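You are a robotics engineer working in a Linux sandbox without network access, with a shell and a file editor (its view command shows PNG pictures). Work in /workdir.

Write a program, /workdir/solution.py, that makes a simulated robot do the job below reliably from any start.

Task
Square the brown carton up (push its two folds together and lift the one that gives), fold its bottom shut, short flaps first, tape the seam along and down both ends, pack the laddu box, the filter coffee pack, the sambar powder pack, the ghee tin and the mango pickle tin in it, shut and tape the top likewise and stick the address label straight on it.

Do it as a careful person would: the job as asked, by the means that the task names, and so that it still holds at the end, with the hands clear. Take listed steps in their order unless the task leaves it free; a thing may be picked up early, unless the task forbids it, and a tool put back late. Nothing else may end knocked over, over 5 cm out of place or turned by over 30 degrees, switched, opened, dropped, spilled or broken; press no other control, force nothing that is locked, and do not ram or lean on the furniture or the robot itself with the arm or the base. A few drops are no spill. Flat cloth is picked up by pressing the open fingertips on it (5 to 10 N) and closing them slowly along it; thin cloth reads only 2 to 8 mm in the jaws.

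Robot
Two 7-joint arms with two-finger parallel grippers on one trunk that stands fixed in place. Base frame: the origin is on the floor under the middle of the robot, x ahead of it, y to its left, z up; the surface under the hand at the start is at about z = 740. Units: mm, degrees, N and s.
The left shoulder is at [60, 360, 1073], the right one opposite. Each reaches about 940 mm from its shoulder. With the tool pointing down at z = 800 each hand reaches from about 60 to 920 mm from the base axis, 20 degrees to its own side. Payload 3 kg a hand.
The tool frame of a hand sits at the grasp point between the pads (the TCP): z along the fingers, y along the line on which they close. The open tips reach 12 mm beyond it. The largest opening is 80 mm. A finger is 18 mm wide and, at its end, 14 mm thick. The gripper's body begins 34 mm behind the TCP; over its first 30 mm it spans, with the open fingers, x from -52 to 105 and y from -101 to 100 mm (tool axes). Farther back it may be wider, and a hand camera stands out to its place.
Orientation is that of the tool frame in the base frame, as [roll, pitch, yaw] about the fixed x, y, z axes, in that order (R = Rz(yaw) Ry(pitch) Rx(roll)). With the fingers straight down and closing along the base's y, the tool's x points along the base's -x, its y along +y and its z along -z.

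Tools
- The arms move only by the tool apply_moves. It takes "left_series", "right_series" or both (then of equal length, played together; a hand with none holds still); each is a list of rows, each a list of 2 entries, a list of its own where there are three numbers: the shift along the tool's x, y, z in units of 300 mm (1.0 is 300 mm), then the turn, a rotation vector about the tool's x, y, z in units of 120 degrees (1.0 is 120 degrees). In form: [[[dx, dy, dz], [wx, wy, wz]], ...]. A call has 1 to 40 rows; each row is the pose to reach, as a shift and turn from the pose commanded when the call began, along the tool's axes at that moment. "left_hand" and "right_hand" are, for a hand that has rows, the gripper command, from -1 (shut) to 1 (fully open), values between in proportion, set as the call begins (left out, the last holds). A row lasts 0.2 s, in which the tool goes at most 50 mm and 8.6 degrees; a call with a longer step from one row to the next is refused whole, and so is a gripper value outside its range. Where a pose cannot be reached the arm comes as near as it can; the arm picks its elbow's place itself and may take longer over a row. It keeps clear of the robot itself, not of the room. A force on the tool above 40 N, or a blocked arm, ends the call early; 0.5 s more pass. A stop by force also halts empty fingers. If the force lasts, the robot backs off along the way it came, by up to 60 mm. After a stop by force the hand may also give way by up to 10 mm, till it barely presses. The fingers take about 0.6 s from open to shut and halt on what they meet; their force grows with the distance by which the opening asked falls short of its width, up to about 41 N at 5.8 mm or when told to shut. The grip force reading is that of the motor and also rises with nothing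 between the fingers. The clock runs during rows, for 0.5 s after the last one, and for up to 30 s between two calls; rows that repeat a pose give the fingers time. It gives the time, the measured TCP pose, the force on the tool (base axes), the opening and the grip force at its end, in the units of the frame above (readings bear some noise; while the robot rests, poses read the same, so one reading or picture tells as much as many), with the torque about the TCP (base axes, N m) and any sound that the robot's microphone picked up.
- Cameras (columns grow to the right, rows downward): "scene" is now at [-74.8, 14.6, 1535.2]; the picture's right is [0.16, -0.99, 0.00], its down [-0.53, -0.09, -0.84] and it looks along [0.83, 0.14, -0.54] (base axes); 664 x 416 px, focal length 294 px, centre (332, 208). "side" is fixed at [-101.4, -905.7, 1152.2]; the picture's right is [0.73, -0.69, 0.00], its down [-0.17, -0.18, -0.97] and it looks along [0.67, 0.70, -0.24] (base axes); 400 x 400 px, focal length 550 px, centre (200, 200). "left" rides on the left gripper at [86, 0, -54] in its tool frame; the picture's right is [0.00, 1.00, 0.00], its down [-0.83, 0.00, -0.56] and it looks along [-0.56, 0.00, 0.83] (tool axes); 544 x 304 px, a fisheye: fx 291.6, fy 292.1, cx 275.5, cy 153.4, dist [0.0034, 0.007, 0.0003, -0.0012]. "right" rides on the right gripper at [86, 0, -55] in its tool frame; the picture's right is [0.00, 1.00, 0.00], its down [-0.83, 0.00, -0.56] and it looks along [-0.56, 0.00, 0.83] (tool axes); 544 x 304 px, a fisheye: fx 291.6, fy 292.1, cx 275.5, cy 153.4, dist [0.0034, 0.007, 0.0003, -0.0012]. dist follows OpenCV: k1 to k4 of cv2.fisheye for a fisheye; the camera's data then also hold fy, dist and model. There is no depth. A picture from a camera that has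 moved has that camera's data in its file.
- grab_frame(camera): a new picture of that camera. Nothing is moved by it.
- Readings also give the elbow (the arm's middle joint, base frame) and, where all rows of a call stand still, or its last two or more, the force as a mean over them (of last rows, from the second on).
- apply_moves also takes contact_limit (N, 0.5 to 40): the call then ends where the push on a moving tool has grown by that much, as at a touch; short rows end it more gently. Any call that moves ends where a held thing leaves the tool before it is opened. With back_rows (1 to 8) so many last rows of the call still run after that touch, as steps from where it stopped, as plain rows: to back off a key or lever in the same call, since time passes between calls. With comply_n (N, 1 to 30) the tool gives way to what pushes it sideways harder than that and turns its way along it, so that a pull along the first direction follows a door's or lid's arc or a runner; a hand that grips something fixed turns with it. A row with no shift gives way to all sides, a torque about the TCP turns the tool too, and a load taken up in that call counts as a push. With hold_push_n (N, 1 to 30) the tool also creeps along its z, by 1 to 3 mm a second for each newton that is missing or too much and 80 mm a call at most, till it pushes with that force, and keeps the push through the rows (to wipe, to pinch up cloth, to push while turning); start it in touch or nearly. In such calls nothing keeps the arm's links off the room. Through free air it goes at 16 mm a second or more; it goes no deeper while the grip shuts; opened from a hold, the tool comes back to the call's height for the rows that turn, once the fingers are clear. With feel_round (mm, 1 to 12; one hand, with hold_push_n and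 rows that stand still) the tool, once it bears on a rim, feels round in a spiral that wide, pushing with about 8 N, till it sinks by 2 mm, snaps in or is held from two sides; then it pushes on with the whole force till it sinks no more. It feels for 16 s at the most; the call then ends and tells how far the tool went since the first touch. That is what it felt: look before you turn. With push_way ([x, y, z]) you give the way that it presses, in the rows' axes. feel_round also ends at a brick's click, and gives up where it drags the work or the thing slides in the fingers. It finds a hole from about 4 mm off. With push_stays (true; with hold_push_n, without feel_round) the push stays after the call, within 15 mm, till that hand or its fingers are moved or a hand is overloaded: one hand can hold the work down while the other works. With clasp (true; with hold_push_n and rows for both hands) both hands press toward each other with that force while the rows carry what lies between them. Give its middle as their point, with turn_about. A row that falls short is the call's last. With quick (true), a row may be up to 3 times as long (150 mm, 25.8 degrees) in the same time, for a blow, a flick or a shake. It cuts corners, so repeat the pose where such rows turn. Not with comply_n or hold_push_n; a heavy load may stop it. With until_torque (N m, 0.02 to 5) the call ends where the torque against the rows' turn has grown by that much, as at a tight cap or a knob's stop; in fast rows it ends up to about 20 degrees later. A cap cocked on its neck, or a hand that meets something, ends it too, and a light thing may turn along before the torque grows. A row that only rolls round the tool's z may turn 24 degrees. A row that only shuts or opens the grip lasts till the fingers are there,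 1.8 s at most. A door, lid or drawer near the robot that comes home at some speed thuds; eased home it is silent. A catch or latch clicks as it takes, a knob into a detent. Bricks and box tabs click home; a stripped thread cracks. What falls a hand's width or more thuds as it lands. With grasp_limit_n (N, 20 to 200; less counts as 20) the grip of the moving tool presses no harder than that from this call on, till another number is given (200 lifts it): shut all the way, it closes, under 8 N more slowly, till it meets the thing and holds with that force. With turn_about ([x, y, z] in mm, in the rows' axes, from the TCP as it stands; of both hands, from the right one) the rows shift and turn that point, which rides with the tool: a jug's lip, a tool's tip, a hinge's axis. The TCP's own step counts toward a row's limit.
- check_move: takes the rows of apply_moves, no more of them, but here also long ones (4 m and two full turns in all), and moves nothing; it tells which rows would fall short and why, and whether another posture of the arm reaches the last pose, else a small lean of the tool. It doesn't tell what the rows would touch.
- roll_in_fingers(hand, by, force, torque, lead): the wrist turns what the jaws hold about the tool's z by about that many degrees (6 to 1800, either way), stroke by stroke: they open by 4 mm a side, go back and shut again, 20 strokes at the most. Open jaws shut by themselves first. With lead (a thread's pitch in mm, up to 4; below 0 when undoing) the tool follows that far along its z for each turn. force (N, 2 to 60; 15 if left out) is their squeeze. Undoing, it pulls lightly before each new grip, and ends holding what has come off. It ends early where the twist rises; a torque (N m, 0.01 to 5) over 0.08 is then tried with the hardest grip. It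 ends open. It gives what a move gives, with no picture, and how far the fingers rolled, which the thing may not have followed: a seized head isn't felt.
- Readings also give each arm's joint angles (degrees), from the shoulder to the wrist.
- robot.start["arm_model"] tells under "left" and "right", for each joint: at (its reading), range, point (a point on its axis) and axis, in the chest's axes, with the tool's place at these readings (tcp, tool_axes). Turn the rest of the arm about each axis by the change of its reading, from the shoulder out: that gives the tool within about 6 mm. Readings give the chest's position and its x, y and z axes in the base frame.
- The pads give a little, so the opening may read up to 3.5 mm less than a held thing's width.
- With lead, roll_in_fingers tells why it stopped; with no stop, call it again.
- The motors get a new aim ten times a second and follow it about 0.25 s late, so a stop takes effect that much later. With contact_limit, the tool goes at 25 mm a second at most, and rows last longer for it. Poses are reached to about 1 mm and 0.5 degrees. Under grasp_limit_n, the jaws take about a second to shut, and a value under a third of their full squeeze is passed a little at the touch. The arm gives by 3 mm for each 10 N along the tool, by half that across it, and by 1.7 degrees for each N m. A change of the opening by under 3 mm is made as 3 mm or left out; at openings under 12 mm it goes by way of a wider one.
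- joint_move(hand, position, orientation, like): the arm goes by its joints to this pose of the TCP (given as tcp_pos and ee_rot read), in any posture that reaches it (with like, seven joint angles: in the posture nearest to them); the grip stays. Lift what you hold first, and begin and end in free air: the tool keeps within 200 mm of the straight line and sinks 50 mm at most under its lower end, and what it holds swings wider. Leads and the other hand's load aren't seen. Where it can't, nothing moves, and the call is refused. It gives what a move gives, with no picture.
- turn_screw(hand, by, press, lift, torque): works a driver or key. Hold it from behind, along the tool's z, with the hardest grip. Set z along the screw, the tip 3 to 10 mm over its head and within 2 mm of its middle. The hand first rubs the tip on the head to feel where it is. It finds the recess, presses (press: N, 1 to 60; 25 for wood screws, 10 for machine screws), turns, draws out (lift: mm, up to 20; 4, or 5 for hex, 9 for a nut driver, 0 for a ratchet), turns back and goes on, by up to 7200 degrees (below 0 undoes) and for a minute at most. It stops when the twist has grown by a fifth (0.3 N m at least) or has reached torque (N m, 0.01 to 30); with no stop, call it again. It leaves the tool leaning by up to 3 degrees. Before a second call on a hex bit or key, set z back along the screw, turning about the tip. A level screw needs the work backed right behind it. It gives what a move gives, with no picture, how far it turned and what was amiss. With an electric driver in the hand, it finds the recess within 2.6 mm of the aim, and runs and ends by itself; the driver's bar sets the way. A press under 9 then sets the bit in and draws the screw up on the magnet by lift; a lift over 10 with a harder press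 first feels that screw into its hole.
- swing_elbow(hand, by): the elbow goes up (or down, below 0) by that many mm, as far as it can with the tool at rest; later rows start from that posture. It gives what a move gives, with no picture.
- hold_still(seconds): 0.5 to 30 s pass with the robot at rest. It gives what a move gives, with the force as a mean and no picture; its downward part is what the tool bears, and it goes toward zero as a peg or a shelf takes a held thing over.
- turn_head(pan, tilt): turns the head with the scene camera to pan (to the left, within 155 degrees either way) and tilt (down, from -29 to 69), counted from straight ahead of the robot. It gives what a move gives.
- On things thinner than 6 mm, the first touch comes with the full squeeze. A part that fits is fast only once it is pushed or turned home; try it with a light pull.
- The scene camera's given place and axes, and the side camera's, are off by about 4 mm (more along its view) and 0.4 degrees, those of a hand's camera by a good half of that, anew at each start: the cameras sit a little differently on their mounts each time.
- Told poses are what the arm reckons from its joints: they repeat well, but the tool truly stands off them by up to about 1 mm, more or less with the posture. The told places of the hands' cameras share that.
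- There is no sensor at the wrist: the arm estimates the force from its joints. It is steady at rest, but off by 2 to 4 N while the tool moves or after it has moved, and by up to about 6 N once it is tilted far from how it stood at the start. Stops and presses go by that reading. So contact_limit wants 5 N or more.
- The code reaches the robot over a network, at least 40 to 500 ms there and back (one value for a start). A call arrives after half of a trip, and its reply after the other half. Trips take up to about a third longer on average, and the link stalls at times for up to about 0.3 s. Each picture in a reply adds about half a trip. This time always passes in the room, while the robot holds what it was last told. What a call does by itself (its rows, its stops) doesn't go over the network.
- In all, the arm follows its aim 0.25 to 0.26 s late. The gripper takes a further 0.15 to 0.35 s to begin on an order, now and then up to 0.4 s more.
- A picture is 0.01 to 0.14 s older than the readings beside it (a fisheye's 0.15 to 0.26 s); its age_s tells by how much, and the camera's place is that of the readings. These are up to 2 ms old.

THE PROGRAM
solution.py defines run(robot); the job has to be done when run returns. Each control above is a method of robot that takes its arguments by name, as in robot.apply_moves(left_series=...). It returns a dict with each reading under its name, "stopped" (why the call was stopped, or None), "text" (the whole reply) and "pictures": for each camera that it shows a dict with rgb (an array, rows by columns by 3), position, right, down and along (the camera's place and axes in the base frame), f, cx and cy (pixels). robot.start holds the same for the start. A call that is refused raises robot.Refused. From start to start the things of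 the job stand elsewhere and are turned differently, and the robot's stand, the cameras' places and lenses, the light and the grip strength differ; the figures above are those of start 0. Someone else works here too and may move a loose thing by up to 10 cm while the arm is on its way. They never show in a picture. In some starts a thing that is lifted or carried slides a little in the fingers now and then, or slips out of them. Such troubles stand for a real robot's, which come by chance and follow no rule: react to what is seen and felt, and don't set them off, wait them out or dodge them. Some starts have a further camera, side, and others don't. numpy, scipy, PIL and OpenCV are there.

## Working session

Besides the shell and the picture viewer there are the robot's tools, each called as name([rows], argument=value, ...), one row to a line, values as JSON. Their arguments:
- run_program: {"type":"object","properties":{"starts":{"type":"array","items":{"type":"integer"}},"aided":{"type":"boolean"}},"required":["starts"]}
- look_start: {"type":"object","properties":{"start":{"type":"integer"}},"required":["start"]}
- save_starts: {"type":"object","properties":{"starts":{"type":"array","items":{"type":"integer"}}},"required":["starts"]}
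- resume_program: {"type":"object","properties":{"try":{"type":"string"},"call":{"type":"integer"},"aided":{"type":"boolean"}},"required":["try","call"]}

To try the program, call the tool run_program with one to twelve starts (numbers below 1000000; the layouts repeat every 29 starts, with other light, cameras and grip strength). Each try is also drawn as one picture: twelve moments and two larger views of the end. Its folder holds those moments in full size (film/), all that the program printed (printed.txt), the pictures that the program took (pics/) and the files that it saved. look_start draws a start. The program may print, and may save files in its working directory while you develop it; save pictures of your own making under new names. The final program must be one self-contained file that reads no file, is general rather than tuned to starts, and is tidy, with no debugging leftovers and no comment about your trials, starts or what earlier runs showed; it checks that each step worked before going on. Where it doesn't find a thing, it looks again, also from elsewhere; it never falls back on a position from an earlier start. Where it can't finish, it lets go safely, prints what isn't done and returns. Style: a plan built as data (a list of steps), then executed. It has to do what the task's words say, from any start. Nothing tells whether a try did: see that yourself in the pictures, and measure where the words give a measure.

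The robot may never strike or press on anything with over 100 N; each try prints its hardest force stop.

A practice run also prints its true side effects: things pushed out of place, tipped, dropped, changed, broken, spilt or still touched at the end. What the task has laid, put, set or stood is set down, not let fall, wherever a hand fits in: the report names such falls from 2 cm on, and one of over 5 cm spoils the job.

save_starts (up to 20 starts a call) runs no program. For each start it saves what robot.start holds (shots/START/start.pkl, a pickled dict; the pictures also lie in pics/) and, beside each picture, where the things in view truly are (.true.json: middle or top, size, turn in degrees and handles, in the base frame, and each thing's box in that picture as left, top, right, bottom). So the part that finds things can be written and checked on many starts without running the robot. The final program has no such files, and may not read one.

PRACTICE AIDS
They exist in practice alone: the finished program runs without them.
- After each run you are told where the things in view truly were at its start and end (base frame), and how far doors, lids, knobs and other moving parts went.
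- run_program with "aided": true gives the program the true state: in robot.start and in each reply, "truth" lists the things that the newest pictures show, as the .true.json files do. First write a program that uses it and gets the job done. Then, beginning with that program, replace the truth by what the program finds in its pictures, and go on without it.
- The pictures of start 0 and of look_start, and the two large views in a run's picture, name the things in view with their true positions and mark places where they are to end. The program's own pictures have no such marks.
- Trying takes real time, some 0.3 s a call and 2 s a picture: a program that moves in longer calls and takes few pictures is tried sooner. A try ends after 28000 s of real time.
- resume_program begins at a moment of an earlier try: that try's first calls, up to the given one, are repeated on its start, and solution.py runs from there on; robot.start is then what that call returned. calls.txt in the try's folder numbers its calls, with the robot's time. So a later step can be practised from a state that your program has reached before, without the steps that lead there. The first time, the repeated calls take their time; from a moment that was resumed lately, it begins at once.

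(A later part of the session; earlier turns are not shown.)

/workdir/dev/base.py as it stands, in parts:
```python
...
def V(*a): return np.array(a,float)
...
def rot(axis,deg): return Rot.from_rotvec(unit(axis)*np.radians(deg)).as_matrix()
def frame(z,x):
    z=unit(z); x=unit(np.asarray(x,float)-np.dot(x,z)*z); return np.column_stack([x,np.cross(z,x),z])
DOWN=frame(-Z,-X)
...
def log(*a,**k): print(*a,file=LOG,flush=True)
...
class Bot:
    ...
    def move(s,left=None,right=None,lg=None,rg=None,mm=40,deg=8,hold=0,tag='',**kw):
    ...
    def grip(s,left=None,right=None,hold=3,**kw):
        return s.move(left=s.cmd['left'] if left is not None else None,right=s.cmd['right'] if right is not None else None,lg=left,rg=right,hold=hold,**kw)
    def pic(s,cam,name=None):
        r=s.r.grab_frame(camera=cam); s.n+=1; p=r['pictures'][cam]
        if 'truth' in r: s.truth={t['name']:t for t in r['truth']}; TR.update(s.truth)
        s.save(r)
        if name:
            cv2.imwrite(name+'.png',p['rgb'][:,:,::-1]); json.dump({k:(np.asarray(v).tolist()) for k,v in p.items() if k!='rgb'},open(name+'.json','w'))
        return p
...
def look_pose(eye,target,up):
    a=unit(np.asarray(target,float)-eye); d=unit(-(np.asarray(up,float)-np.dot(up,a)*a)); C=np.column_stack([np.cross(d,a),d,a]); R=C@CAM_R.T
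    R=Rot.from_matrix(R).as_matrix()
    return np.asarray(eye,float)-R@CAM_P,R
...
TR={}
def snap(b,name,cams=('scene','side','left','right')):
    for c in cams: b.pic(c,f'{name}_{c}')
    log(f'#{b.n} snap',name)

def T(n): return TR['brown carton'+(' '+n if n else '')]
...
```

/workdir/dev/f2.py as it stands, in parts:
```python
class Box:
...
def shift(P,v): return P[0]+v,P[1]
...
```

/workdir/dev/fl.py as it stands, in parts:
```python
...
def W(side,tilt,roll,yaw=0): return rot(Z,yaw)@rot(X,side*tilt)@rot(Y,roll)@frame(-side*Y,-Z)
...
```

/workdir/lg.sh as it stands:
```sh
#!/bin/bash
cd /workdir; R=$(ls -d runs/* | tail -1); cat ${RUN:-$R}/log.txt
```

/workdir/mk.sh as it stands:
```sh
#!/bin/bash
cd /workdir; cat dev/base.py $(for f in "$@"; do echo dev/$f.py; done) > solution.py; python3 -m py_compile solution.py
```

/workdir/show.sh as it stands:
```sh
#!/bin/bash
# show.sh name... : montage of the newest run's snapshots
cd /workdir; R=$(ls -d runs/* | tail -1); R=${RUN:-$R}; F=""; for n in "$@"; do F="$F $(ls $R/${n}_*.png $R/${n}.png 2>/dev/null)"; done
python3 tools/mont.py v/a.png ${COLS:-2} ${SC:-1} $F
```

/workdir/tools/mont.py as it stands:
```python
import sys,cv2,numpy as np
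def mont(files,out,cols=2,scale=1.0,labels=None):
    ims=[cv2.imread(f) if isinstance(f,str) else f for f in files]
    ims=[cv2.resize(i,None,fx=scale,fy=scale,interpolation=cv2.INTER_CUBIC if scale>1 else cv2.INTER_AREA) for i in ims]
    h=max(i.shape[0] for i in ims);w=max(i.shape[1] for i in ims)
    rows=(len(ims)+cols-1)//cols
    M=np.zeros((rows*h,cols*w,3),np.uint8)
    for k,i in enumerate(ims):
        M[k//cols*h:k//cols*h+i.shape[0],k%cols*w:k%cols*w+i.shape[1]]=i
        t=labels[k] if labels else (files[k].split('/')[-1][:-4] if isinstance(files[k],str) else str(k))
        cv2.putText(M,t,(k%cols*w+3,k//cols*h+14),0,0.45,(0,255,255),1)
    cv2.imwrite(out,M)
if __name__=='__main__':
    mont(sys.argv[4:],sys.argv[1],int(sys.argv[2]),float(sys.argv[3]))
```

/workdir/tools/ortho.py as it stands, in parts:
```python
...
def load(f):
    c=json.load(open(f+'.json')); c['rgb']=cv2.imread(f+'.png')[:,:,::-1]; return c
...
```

View /workdir/v/a.png

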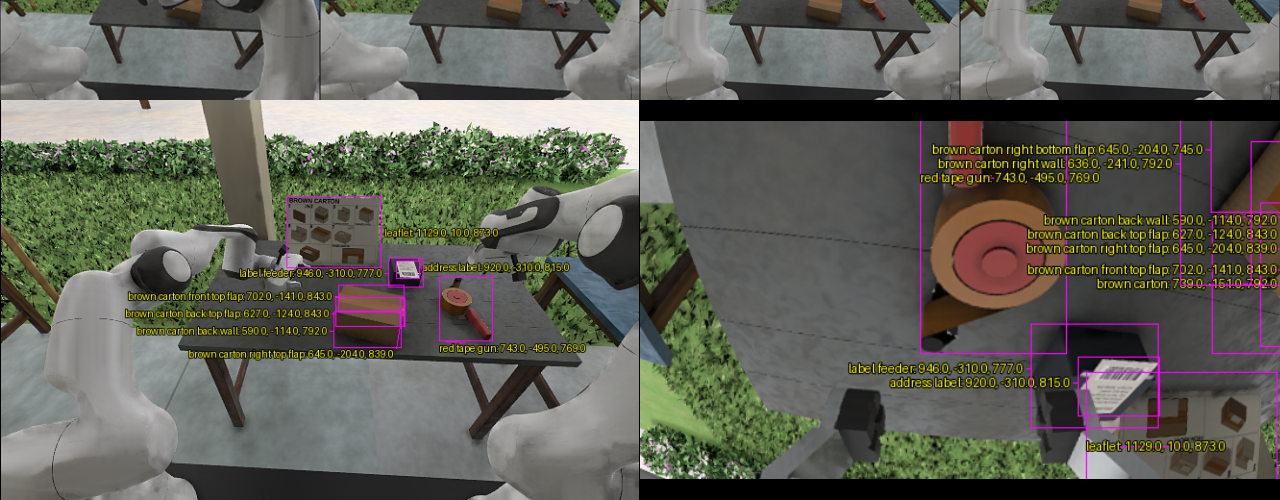

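```bash
cd /workdir; cat > dev/e18.py <<'E'
def lab(b):
    t=TR['address label']; log('   label',K.Q.T@(np.array(t['centre'])-K.o),t['yaw'],t['tilt'],t['size'],t['foot_top_z'])
def LR(phi,yaw=0,s=-1): 
    z=rot(Y,phi)@X; return rot(Z,yaw)@frame(z,-Y*s)
K=Box(V(664.5,-132.5,0),-15,845)
def run(robot):
    b=Bot(robot); b.showq=True; b.strict=False
    b.move(left=[(V(700,150,1050),DOWN),look_pose(V(950,10,900),V(1100,10,815),-Z)],lg=80); b.pic('left','card')
    b.move(left=[(V(700,150,1050),DOWN),look_pose(K((V(-190,60,70),DOWN))[0],K((V(0,-10,10),DOWN))[0],-Z)])
    R=LR(38); tip=V(880,-310,818); P=tip-12*R[:,2]
    b.move(right=[(V(720,-310,980),LR(60)),(P+V(-60,0,45),R)],rg=30)
    b.move(right=(P+V(-25,0,0),R),mm=10); b.move(right=(P,R),mm=4)
    b.grip(right=0); lab(b)
    b.move(right=[(P+V(0,0,25),R),(P+V(-40,0,60),R),(P+V(-80,0,120),R)],mm=5)
    b.move(right=(P+V(-80,0,200),R),mm=20)
    L=lambda l,h,t: K((V(-25,l,h),LR(t,90)))
    b.move(right=L(-40,130,50),mm=20); snap(b,'a',('left','side','right')); lab(b)
E
./mk.sh sq fl f2 f3 e18; tail -1 runs/043*/calls.txt
```

```text
251 572.3 s grab_frame
```

resume_program(try="runs/043_start19", call=251, aided=true)

```text
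start 19: the program ran to its end; ended at 605 s after 13 calls; force stops 0; side effects: none; picture: runs/044_start19/film.png
truly, at the start (base frame, mm): brown carton middle [715.0, -65.0, 742.0], turned -90.0 degrees; laddu box middle [630.0, 240.0, 757.0], turned 2.0 degrees; brown carton inside top [670.0, -65.0, 818.0], turned -90.0 degrees; filter coffee pack middle [630.0, 130.0, 758.0], turned 2.0 degrees; sambar powder pack middle [775.0, 240.0, 755.0], turned 2.0 degrees; ghee tin middle [755.0, 135.0, 760.0], turned -90.0 degrees; mango pickle tin middle [850.0, 135.0, 760.0], turned -90.0 degrees; address label middle [920.0, -310.0, 815.0], turned -90.0 degrees; brown carton back bottom flap middle [626.0, -215.0, 751.0], turned to 0.0 degrees (shut 90.0, open 0.0); brown carton right bottom flap middle [630.0, -250.0, 744.0], turned to -0.0 degrees (shut 90.0, open 0.0); brown carton back wall middle [715.0, -215.0, 751.0], turned to 178.0 degrees (shut 90.0, open 0.0); brown carton right wall middle [715.0, -251.0, 744.0], turned to 2.0 degrees (shut 90.0, open 0.0); brown carton back top flap middle [804.0, -215.0, 751.0], turned to 0.0 degrees (shut 90.0, open 0.0); brown carton front bottom flap middle [626.0, -65.0, 742.0], turned to 0.0 degrees (shut 90.0, open 0.0); brown carton left bottom flap middle [630.0, -30.0, 748.0], turned to 0.0 degrees (shut 90.0, open 0.0); red tape gun middle [744.0, -496.0, 769.0], turned 10.0 degrees
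truly, at the end (base frame, mm): brown carton middle [763.0, -142.0, 792.0], turned -102.0 degrees; address label middle [920.0, -310.0, 815.0], turned -90.0 degrees; brown carton back top flap middle [649.0, -121.0, 843.0], turned to 90.3 degrees (shut 90.0, open 0.0); brown carton right top flap middle [671.0, -199.0, 839.0], turned to 90.0 degrees (shut 90.0, open 0.0); brown carton front top flap middle [726.0, -134.0, 843.0], turned to 90.0 degrees (shut 90.0, open 0.0); brown carton left top flap middle [704.0, -56.0, 839.0], turned to 90.0 degrees (shut 90.0, open 0.0); brown carton back wall middle [612.0, -113.0, 792.0], turned to 91.3 degrees (shut 90.0, open 0.0); brown carton right wall middle [663.0, -237.0, 792.0], turned to 88.7 degrees (shut 90.0, open 0.0); brown carton left wall middle [711.0, -18.0, 792.0], turned to 88.7 degrees (shut 90.0, open 0.0); label feeder middle [946.0, -310.0, 777.0], turned -90.0 degrees; red tape gun middle [743.0, -495.0, 769.0], turned 10.0 degrees
truly, parts that move: brown carton back bottom flap turns from 90 (shut) to 0 (open) degrees: 0 at the start, 0 to 90 on the way, 90 at the end; brown carton right bottom flap turns from 90 (shut) to 0 (open) degrees: -0 at the start, -0 to 89.7 on the way, 89.7 at the end; brown carton back wall turns from 90 (shut) to 0 (open) degrees: 178 at the start, 91.3 to 178 on the way, 91.3 at the end; brown carton right wall turns from 90 (shut) to 0 (open) degrees: 2 at the start, 2 to 88.7 on the way, 88.7 at the end; brown carton back top flap turns from 90 (shut) to 0 (open) degrees: 0 at the start, -50.4 to 90.3 on the way, 90.3 at the end; brown carton front bottom flap turns from 90 (shut) to 0 (open) degrees: 0 at the start, 0 to 0 on the way, 0 at the end; brown carton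 left bottom flap turns from 90 (shut) to 0 (open) degrees: 0 at the start, 0 to 89.7 on the way, 89.7 at the end; brown carton right top flap turns from 90 (shut) to 0 (open) degrees: -49.5 at the start, -49.5 to 102.9 on the way, 90 at the end
```

```bash
cd /workdir; ./lg.sh | cut -d'|' -f1 | cut -c1-150;  COLS=2 SC=1.5 ./show.sh card a
```

```text
NO STATE
#1  L[854,88,978] e[-197,78,89]/14 w80.0 q[18,73,10,18,-14,78,21] 
    ['left hand out of reach, approached as far as the arm can: row 19 (row 19: the arm is stretched; short by 6.0 mm and 0.0 degrees)']
#3  L[406,-5,1134] e[-173,79,206]/14 q[22,-25,24,142,21,33,-1] 
#4  R[810,-311,871] w30.0 q[11,46,-7,107,3,-24,95] 
#5  R[840,-309,847] e[-5,1,22]/1 q[10,54,-7,97,3,-23,95] 
    ['the right forearm leant on something, up to 43 N', 'hardest press of base, trunk or arm so far: 41 N']
#6  R[856,-308,849] e[-14,2,24]/2 F[-3,1,-2] q[9,56,-6,93,3,-22,95] 
    ['the right forearm leant on something, up to 48 N', 'hardest press of base, trunk or arm so far: 47 N']
#7  R[855,-308,847] e[-1,0,-2]/0 w0.0 q[9,56,-6,93,3,-21,95] 
    ['the right forearm leant on something, up to 9 N', 'hardest press of base, trunk or arm so far: 47 N']
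   label [ 292.7 -105.3  -30. ] -90.0 0 [76.0, 114.0, 0.0] [814.0, 816.0]
#8  R[790,-310,943] e[-1,0,-2]/0 q[12,34,-7,115,6,-20,92] 
    ['hardest press of base, trunk or arm so far: 47 N']
#9  R[790,-310,1022] e[0,0,-3]/0 q[15,25,-10,116,8,-12,89] 
    ['hardest press of base, trunk or arm so far: 47 N']
#10  R[630,-164,974] F[-3,1,0] q[-64,55,79,127,-34,28,45] 
    ['hardest press of base, trunk or arm so far: 47 N']
#13 snap a
   label [ 292.7 -105.3  -30. ] -90.0 0 [76.0, 114.0, 0.0] [814.0, 816.0]
```

View /workdir/v/a.png

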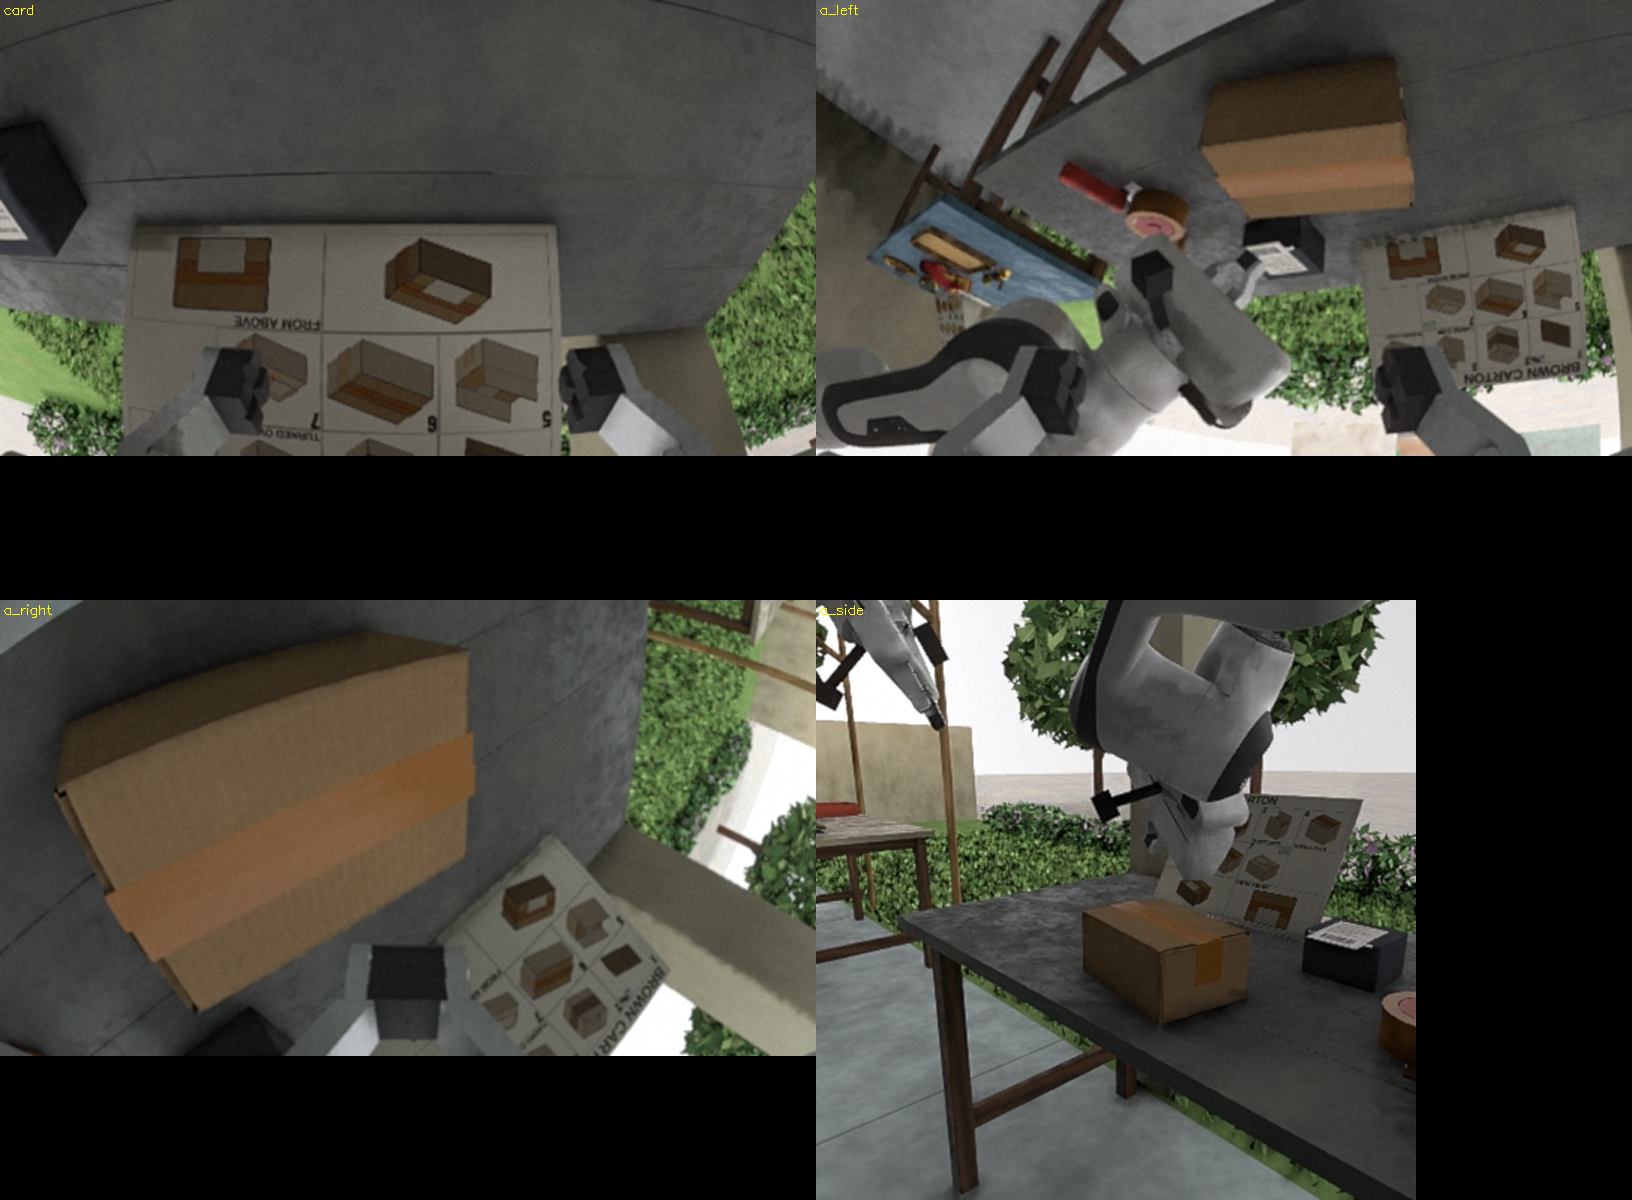

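```bash
cd /workdir; cat > dev/e18.py <<'E'
def lab(b):
    t=TR['address label']; log('   label',K.Q.T@(np.array(t['centre'])-K.o),t['yaw'],t['tilt'],t['size'],t['foot_top_z'])
def LR(phi,yaw=0,s=-1): 
    z=rot(Y,phi)@X; return rot(Z,yaw)@frame(z,-Y*s)
K=Box(V(664.5,-132.5,0),-15,845)
def run(robot):
    b=Bot(robot); b.showq=True
    b.move(left=[(V(760,60,950),W(1,10,180)),(V(800,-110,860),W(1,-10,180,15))],lg=80)
    R=LR(55); w=40
    at=lambda u,h,w: (V(863+u,-310,815+h)-R@V(0,0,12)-(w/2)*(R[:,1] if R[2,1]<0 else -R[:,1]),R)
    b.move(right=[(V(720,-310,1000),LR(65)),shift(at(-15,-20,w),100*Z)],rg=w)
    b.move(right=at(-15,-20,w),mm=15); b.move(right=at(12,-20,w),mm=5); snap(b,'a',('left',))
    b.move(right=at(14,2,w),mm=4); snap(b,'b',('left',))
    b.move(right=at(14,4,16),rg=16,mm=3); snap(b,'c',('left',))
    b.move(right=at(14,6,0),rg=0,mm=2,hold=3); snap(b,'d',('left',)); lab(b)
    P=b.cmd['right'][0]
    b.move(right=[(P+V(0,0,25),R),(P+V(-20,0,60),R),(P+V(-40,0,120),R)],mm=5); snap(b,'e',('left',))
    b.move(right=(P+V(-40,0,200),R),mm=20)
    b.move(left=(V(700,150,930),W(1,0,180)))
    L=lambda l,h,t: K((V(-25,l,h),LR(t,90)))
    b.move(right=L(-40,130,55),mm=20); snap(b,'f',('left','side','right')); lab(b)
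E
./mk.sh sq fl f2 f3 e18
```

```text
(no output)
```

resume_program(try="runs/043_start19", call=251, aided=true)

```text
start 19: the program ran to its end; ended at 603 s after 19 calls; force stops 0; side effects: parcel label is still touched; picture: runs/045_start19/film.png
truly, at the start (base frame, mm): brown carton middle [715.0, -65.0, 742.0], turned -90.0 degrees; laddu box middle [630.0, 240.0, 757.0], turned 2.0 degrees; brown carton inside top [670.0, -65.0, 818.0], turned -90.0 degrees; filter coffee pack middle [630.0, 130.0, 758.0], turned 2.0 degrees; sambar powder pack middle [775.0, 240.0, 755.0], turned 2.0 degrees; ghee tin middle [755.0, 135.0, 760.0], turned -90.0 degrees; mango pickle tin middle [850.0, 135.0, 760.0], turned -90.0 degrees; address label middle [920.0, -310.0, 815.0], turned -90.0 degrees; brown carton back bottom flap middle [626.0, -215.0, 751.0], turned to 0.0 degrees (shut 90.0, open 0.0); brown carton right bottom flap middle [630.0, -250.0, 744.0], turned to -0.0 degrees (shut 90.0, open 0.0); brown carton back wall middle [715.0, -215.0, 751.0], turned to 178.0 degrees (shut 90.0, open 0.0); brown carton right wall middle [715.0, -251.0, 744.0], turned to 2.0 degrees (shut 90.0, open 0.0); brown carton back top flap middle [804.0, -215.0, 751.0], turned to 0.0 degrees (shut 90.0, open 0.0); brown carton front bottom flap middle [626.0, -65.0, 742.0], turned to 0.0 degrees (shut 90.0, open 0.0); brown carton left bottom flap middle [630.0, -30.0, 748.0], turned to 0.0 degrees (shut 90.0, open 0.0); red tape gun middle [744.0, -496.0, 769.0], turned 10.0 degrees
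truly, at the end (base frame, mm): brown carton middle [736.0, -144.0, 792.0], turned -101.0 degrees; address label middle [638.0, -138.0, 926.0], turned -15.0 degrees; brown carton back top flap middle [622.0, -126.0, 843.0], turned to 90.0 degrees (shut 90.0, open 0.0); brown carton right top flap middle [646.0, -204.0, 839.0], turned to 90.0 degrees (shut 90.0, open 0.0); brown carton front top flap middle [699.0, -137.0, 843.0], turned to 90.3 degrees (shut 90.0, open 0.0); brown carton left top flap middle [675.0, -59.0, 839.0], turned to 90.0 degrees (shut 90.0, open 0.0); brown carton back wall middle [585.0, -119.0, 792.0], turned to 91.3 degrees (shut 90.0, open 0.0); brown carton right wall middle [640.0, -241.0, 792.0], turned to 88.7 degrees (shut 90.0, open 0.0); brown carton left wall middle [681.0, -22.0, 792.0], turned to 88.7 degrees (shut 90.0, open 0.0); label feeder middle [946.0, -310.0, 777.0], turned -90.0 degrees; red tape gun middle [743.0, -495.0, 769.0], turned 10.0 degrees
truly, parts that move: brown carton back bottom flap turns from 90 (shut) to 0 (open) degrees: 0 at the start, 0 to 90 on the way, 90 at the end; brown carton right bottom flap turns from 90 (shut) to 0 (open) degrees: -0 at the start, -0 to 89.7 on the way, 89.7 at the end; brown carton back wall turns from 90 (shut) to 0 (open) degrees: 178 at the start, 91.3 to 178 on the way, 91.3 at the end; brown carton right wall turns from 90 (shut) to 0 (open) degrees: 2 at the start, 2 to 88.7 on the way, 88.7 at the end; brown carton back top flap turns from 90 (shut) to 0 (open) degrees: 0 at the start, 0 to 90 on the way, 90 at the end; brown carton front bottom flap turns from 90 (shut) to 0 (open) degrees: 0 at the start, 0 to 0 on the way, 0 at the end; brown carton left bottom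 flap turns from 90 (shut) to 0 (open) degrees: 0 at the start, 0 to 0 on the way, 0 at the end; brown carton left wall turns from 90 (shut) to 0 (open) degrees: 88.7 at the start, 88.7 to 88.7 on the way, 88.7 at the end
```

```bash
cd /workdir; ./lg.sh | cut -d'|' -f1 | cut -c1-150;  COLS=3 SC=1 ./show.sh a b c d e f fail
```

```text
NO STATE
#1  L[804,-107,873] e[4,3,13]/4 F[-1,7,23] w80.0 q[7,85,41,46,82,50,46] 
#2  R[857,-310,916] w40.0 q[5,43,-2,91,-5,10,99] 
#3  R[857,-309,817] F[-2,0,-3] q[6,55,-3,87,-4,3,98] 
#4  R[884,-310,817] q[5,60,-3,78,-3,8,98] 
#5 snap a
#6  R[886,-310,839] q[5,57,-2,79,-3,9,97] 
#7 snap b
#8  R[876,-309,834] w16.0 q[6,56,-3,82,-3,7,98] 
#9 snap c
#10  R[874,-309,844] e[4,1,13]/2 F[7,-1,14] w0.7 q[6,55,-3,84,-3,5,98] 
#11 snap d
   label [ 267.6 -112.1    7. ] -90.0 77 [76.0, 114.0, 0.0] [815.0, 889.0]
#12  R[829,-310,951] q[6,36,-2,99,-5,10,98] 
#13 snap e
#14  R[830,-310,1031] q[6,28,-2,98,-4,19,97] 
#15  L[700,150,930] q[-29,51,37,98,70,71,42] 
#16  R[630,-165,976] q[-45,22,62,126,25,29,6] 
#19 snap f
   label [-24.2 -12.2  81. ] -15.0 63 [76.0, 114.0, 0.0] [876.0, 976.0]
```

View /workdir/v/a.png

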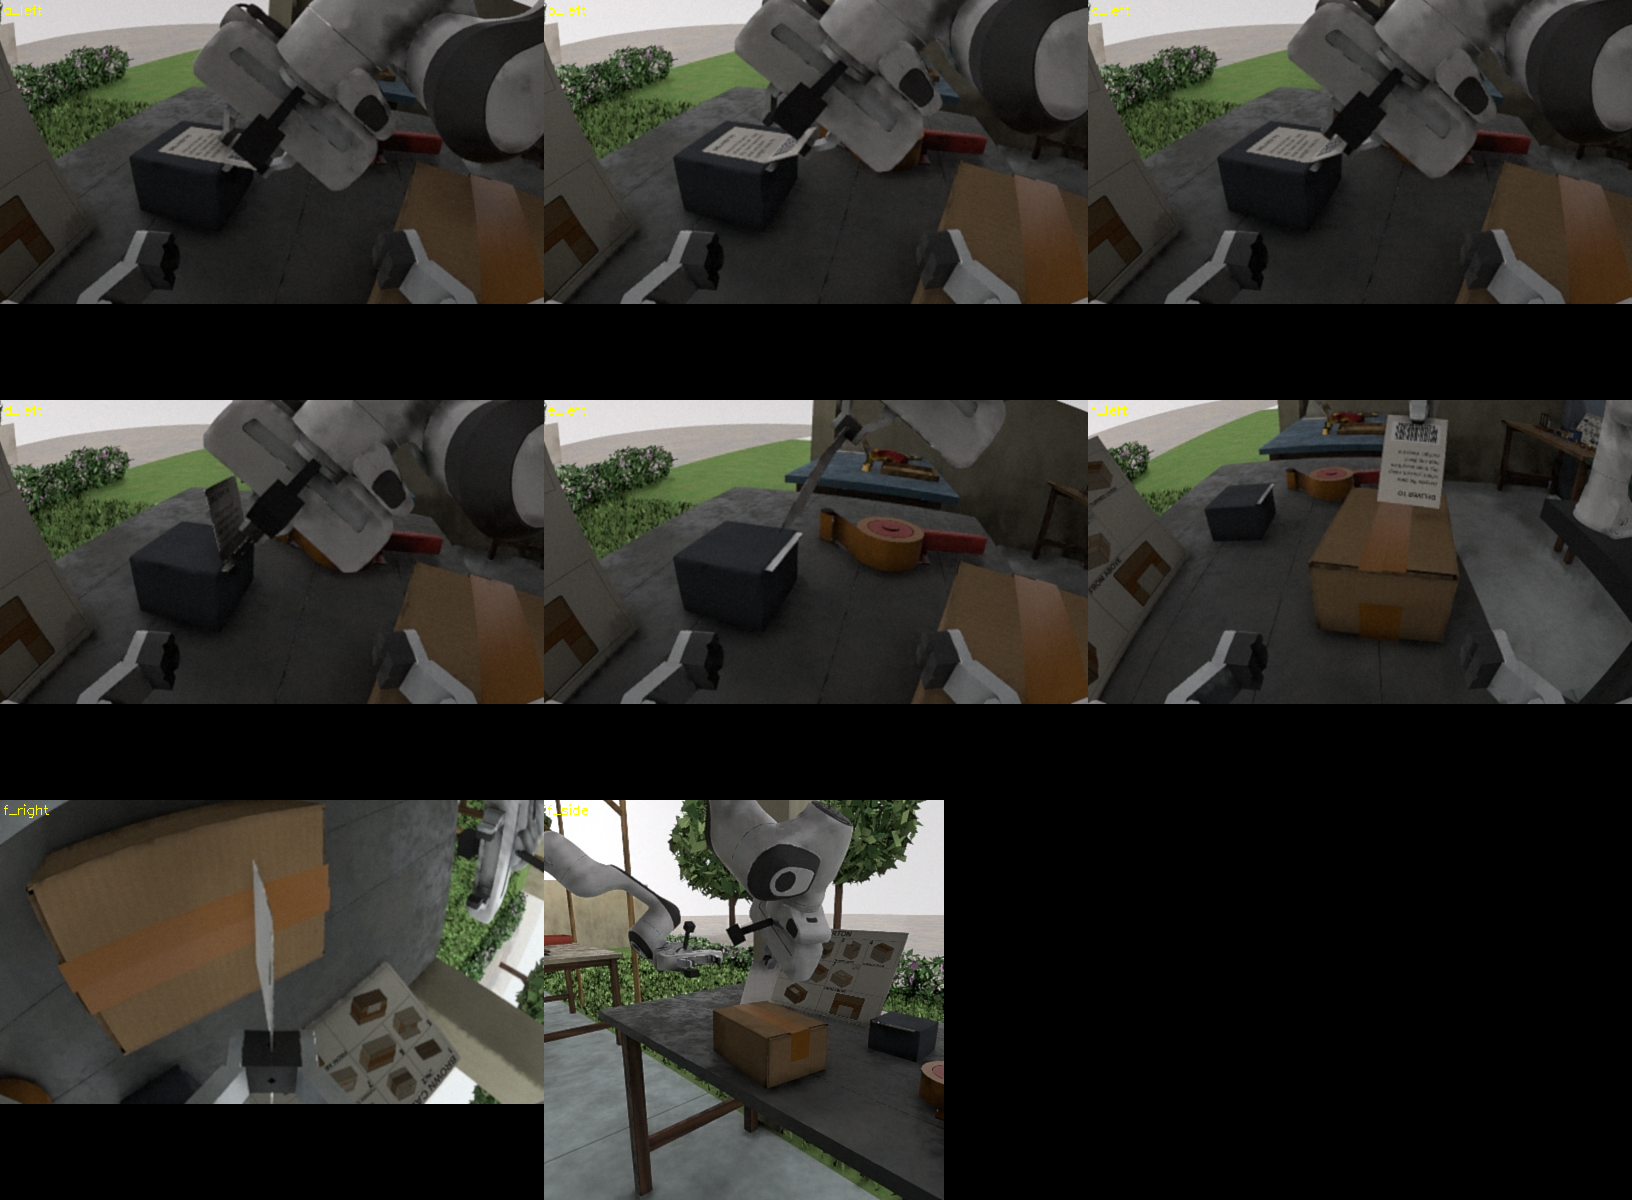

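```bash
cd /workdir; cat > dev/e19.py <<'E'
def lab(b):
    t=TR['address label']; log('   label',K.Q.T@(np.array(t['centre'])-K.o),t['yaw'],t['tilt'],t['foot_top_z'])
def LR(phi,yaw=0,s=-1): 
    z=rot(Y,phi)@X; return rot(Z,yaw)@frame(z,-Y*s)
K=Box(V(660.5,-131.5,0),-11,845)
def run(robot):
    b=Bot(robot)
    L=lambda l,h,t=55: K((V(-37,l,h),LR(t,90)))
    b.move(right=L(5,110),mm=10)
    for i,(l,h) in enumerate(((5,97),(-8,86),(-23,72),(-39,50),(-47,28))):
        b.move(right=L(l,h),mm=4); b.pic('left',f'a_{i}'); lab(b)
    b.pic('side','a_5')
    b.grip(right=10); b.pic('left','a_6'); lab(b)
    b.move(right=L(-70,34),mm=3); b.pic('left','a_7'); lab(b)
    b.move(right=L(-130,70),mm=10); b.pic('left','a_8'); lab(b)
E
./mk.sh sq fl f2 f3 e19; tail -1 runs/045*/calls.txt
```

```text
270 602.9 s grab_frame
```

resume_program(try="runs/045_start19", call=270, aided=true)

```text
start 19: the program ran to its end; ended at 622 s after 18 calls; force stops 0; side effects: none; picture: runs/046_start19/film.png
truly, at the start (base frame, mm): brown carton middle [715.0, -65.0, 742.0], turned -90.0 degrees; laddu box middle [630.0, 240.0, 757.0], turned 2.0 degrees; brown carton inside top [670.0, -65.0, 818.0], turned -90.0 degrees; filter coffee pack middle [630.0, 130.0, 758.0], turned 2.0 degrees; sambar powder pack middle [775.0, 240.0, 755.0], turned 2.0 degrees; ghee tin middle [755.0, 135.0, 760.0], turned -90.0 degrees; mango pickle tin middle [850.0, 135.0, 760.0], turned -90.0 degrees; address label middle [920.0, -310.0, 815.0], turned -90.0 degrees; brown carton back bottom flap middle [626.0, -215.0, 751.0], turned to 0.0 degrees (shut 90.0, open 0.0); brown carton right bottom flap middle [630.0, -250.0, 744.0], turned to -0.0 degrees (shut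 90.0, open 0.0); brown carton back wall middle [715.0, -215.0, 751.0], turned to 178.0 degrees (shut 90.0, open 0.0); brown carton right wall middle [715.0, -251.0, 744.0], turned to 2.0 degrees (shut 90.0, open 0.0); brown carton back top flap middle [804.0, -215.0, 751.0], turned to 0.0 degrees (shut 90.0, open 0.0); brown carton front bottom flap middle [626.0, -65.0, 742.0], turned to 0.0 degrees (shut 90.0, open 0.0); brown carton left bottom flap middle [630.0, -30.0, 748.0], turned to 0.0 degrees (shut 90.0, open 0.0); red tape gun middle [744.0, -496.0, 769.0], turned 10.0 degrees
truly, at the end (base frame, mm): brown carton middle [736.0, -146.0, 792.0], turned -100.0 degrees; address label middle [625.0, -128.0, 845.0], turned -11.0 degrees; brown carton right top flap middle [646.0, -206.0, 839.0], turned to 90.0 degrees (shut 90.0, open 0.0); brown carton right wall middle [639.0, -244.0, 792.0], turned to 88.7 degrees (shut 90.0, open 0.0); brown carton back top flap middle [622.0, -128.0, 843.0], turned to 90.0 degrees (shut 90.0, open 0.0); brown carton front top flap middle [698.0, -139.0, 843.0], turned to 90.3 degrees (shut 90.0, open 0.0); brown carton back wall middle [584.0, -121.0, 792.0], turned to 91.3 degrees (shut 90.0, open 0.0); brown carton left top flap middle [674.0, -62.0, 839.0], turned to 90.0 degrees (shut 90.0, open 0.0); brown carton left wall middle [680.0, -24.0, 792.0], turned to 88.7 degrees (shut 90.0, open 0.0); red tape gun middle [743.0, -495.0, 769.0], turned 10.0 degrees; label feeder middle [946.0, -310.0, 777.0], turned -90.0 degrees
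truly, parts that move: brown carton back bottom flap turns from 90 (shut) to 0 (open) degrees: 0 at the start, 0 to 90 on the way, 90 at the end; brown carton right bottom flap turns from 90 (shut) to 0 (open) degrees: -0 at the start, -0 to 89.7 on the way, 89.7 at the end; brown carton back wall turns from 90 (shut) to 0 (open) degrees: 178 at the start, 91.3 to 178 on the way, 91.3 at the end; brown carton right wall turns from 90 (shut) to 0 (open) degrees: 2 at the start, 2 to 88.7 on the way, 88.7 at the end; brown carton back top flap turns from 90 (shut) to 0 (open) degrees: 0 at the start, 0 to 90 on the way, 90 at the end; brown carton front bottom flap turns from 90 (shut) to 0 (open) degrees: 0 at the start, 0 to 0 on the way, 0 at the end; brown carton left bottom flap turns from 90 (shut) to 0 (open) degrees: 0 at the start, 0 to 0 on the way, 0 at the end; brown carton left wall turns from 90 (shut) to 0 (open) degrees: 88.7 at the start, 88.7 to 88.7 on the way, 88.7 at the end
```

```bash
cd /workdir; ./lg.sh | cut -d'|' -f1 | cut -c1-150;  python3 -c "
import cv2,glob,numpy as np
R=sorted(glob.glob('runs/*'))[-1]
I=[cv2.resize(cv2.imread(f'{R}/a_{i}.png')[:200,200:420] if i!=5 else cv2.imread(f'{R}/a_5.png')[140:300,130:306],(440,400),interpolation=cv2.INTER_CUBIC) for i in range(9)]
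cv2.imwrite('v/a.png',np.vstack([np.hstack(I[1:5]),np.hstack(I[5:9])]))"
```

```text
NO STATE
#1  R[625,-120,955] 
#2  R[625,-119,942] F[-3,1,0] 
   label [-35.9  35.3  48. ] -11.0 58 [845.0, 942.0]
#4  R[623,-132,931] 
   label [-34.8  29.4  43. ] -11.0 49 [845.0, 931.0]
#6  R[620,-147,916] 
   label [-35.   20.2  36. ] -11.0 39 [845.0, 917.0]
#8  R[616,-163,894] 
   label [-35.8   8.8  25. ] -11.0 24 [845.0, 895.0]
#10  R[615,-169,875] e[0,1,2]/1 F[-5,4,8] 
   label [-35.9   3.7  15. ] -11.0 3 [845.0, 876.0]
#13  R[615,-169,876] e[0,1,3]/1 F[-3,1,0] w10.1 
   label [-35.5   1.8  14. ] -11.0 1 [845.0, 873.0]
#15  R[611,-193,879] F[-3,2,0] 
   label [-35.5  -3.3   0. ] -11.0 0 [845.0, 845.0]
#17  R[599,-252,914] 
   label [-35.5  -3.3   0. ] -11.0 0 [845.0, 845.0]
```

View /workdir/v/a.png

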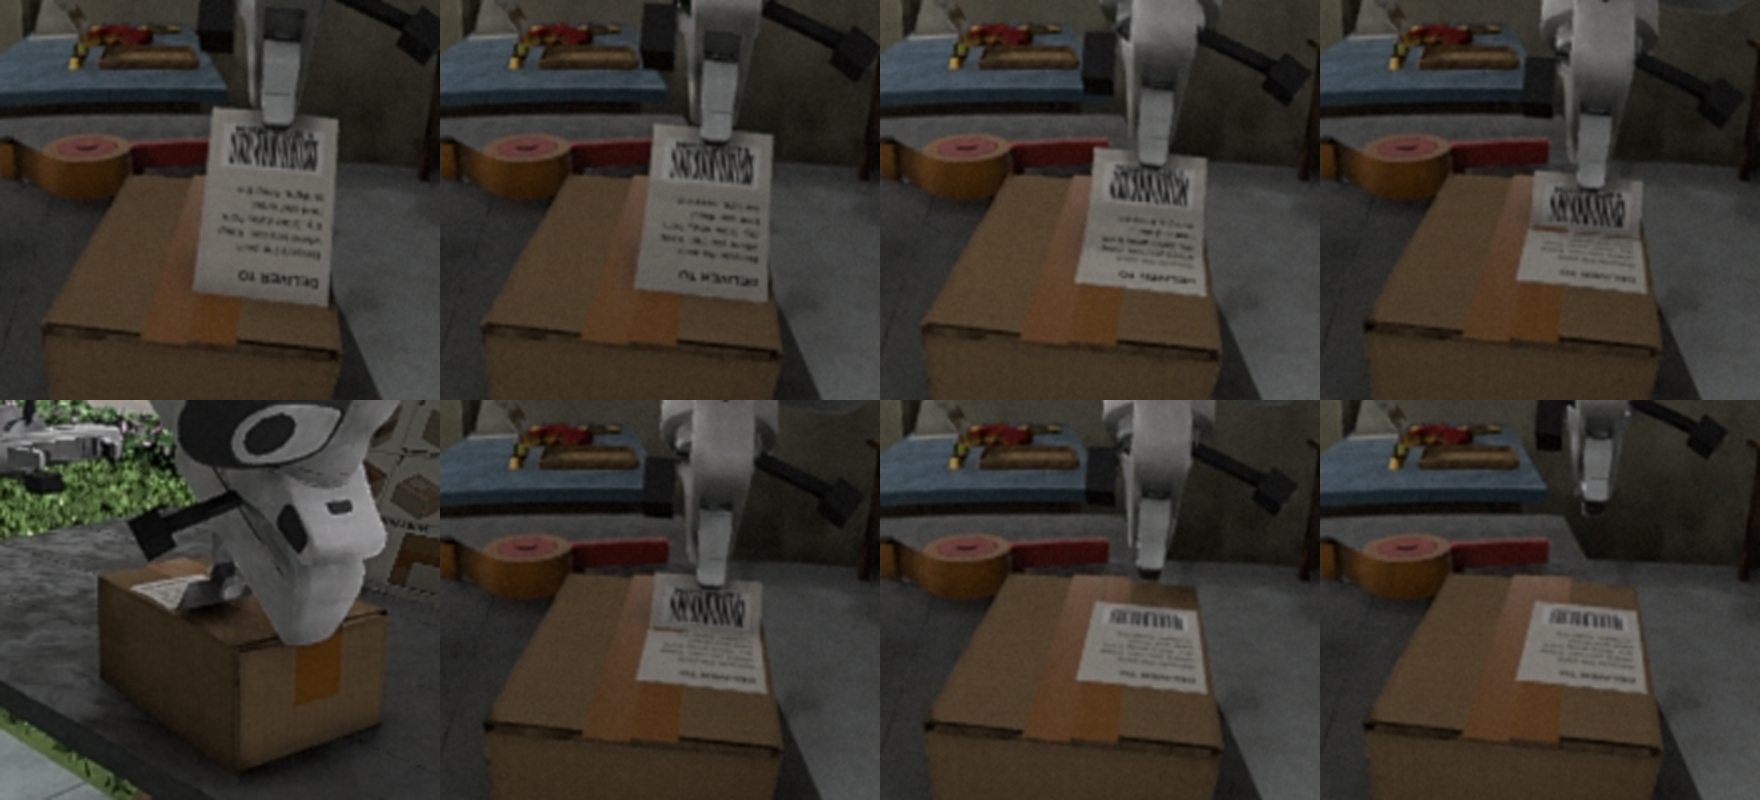

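```bash
cd /workdir; python3 - <<'E'
import cv2,numpy as np,json,glob
rows=[]
S=[0,1,2,3,4,5,6,7,8,9,10,11,12,13,14,22]
I=[]
for s in S:
    a=cv2.imread(f'shots/{s}/pics/000_scene.png')[110:390,130:630]; cv2.putText(a,str(s),(5,20),0,.7,(0,255,255),2); I.append(a)
cv2.imwrite('v/a.png',np.vstack([np.hstack(I[i:i+4]) for i in range(0,16,4)]))
for s in range(16):
    T={}
    for f in glob.glob(f'shots/{s}/pics/*.true.json'):
        for t in json.load(open(f))['things']: T[t['name']]=t
    g=lambda n:(','.join(str(int(v)) for v in T[n]['centre'][:2])+(f"/{T[n].get('yaw',0):.0f}" if 'tin' not in n else '')) if n in T else '-'
    print(s,'C',g('brown carton'),'bw',g('brown carton back wall'),'|',*[g(n) for n in('laddu box','filter coffee pack','sambar powder pack','ghee tin','mango pickle tin')],'| L',g('address label'),'G',g('red tape gun'))
E
```

```text
0 C 691,-83/-103 bw 659,-230/0 | 623,234/3 640,134/-11 863,215/23 741,135 884,97 | L 912,-229/-107 G -
1 C 692,-106/-77 bw 725,-252/0 | 633,288/5 658,123/-9 823,266/-9 758,144 868,174 | L 894,-286/-86 G -
2 C 678,-86/-83 bw 696,-234/0 | 645,296/11 660,121/-2 839,240/-23 753,148 843,135 | L 901,-281/-118 G -
3 C 735,-113/-123 bw 653,-238/0 | 655,303/23 652,180/-22 797,273/-3 795,98 866,195 | L 897,-261/-88 G -
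4 C 671,-128/-88 bw 676,-278/0 | 702,211/-15 702,62/18 827,226/-6 804,50 881,113 | L 963,-311/-118 G -
5 C 678,-94/-96 bw 663,-243/0 | 629,221/-1 651,107/5 868,180/28 756,130 889,64 | L 914,-191/-107 G -
6 C 699,-58/-105 bw 659,-203/0 | 612,271/4 630,131/6 757,293/-29 782,161 879,143 | L 959,-299/-104 G -
7 C 690,-77/-105 bw 651,-222/0 | 640,273/21 645,107/4 819,269/-13 747,169 841,146 | L 897,-246/-94 G -
8 C 707,-99/-108 bw 660,-241/0 | 622,257/33 617,112/15 824,225/23 766,112 852,111 | L 944,-317/-70 G -
9 C 744,-97/-120 bw 670,-227/0 | 657,213/-1 613,106/-2 813,245/-13 715,109 843,130 | L 903,-305/-82 G -
10 C 719,-102/-111 bw 666,-243/0 | 612,207/2 662,105/-3 751,248/13 760,122 834,119 | L 914,-266/-106 G -
11 C 711,-82/-100 bw 686,-230/0 | 632,244/-22 650,126/24 850,185/-13 764,86 842,85 | L 929,-324/-76 G -
12 C 729,-115/-104 bw 692,-260/0 | 624,279/-32 612,155/-26 771,253/-9 762,81 854,137 | L 891,-285/-95 G -
13 C 650,-264/-65 bw 714,-400/0 | 649,26/18 606,-88/-13 790,79/-3 768,-72 887,-29 | L 914,-451/-103 G -
14 C 656,-82/-74 bw 697,-226/0 | 638,293/16 636,132/-25 809,205/-29 756,110 831,88 | L 946,-286/-92 G -
15 C 715,-65/-90 bw 715,-215/0 | 630,240/2 630,130/2 775,240/2 755,135 850,135 | L 920,-310/-90 G -
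```

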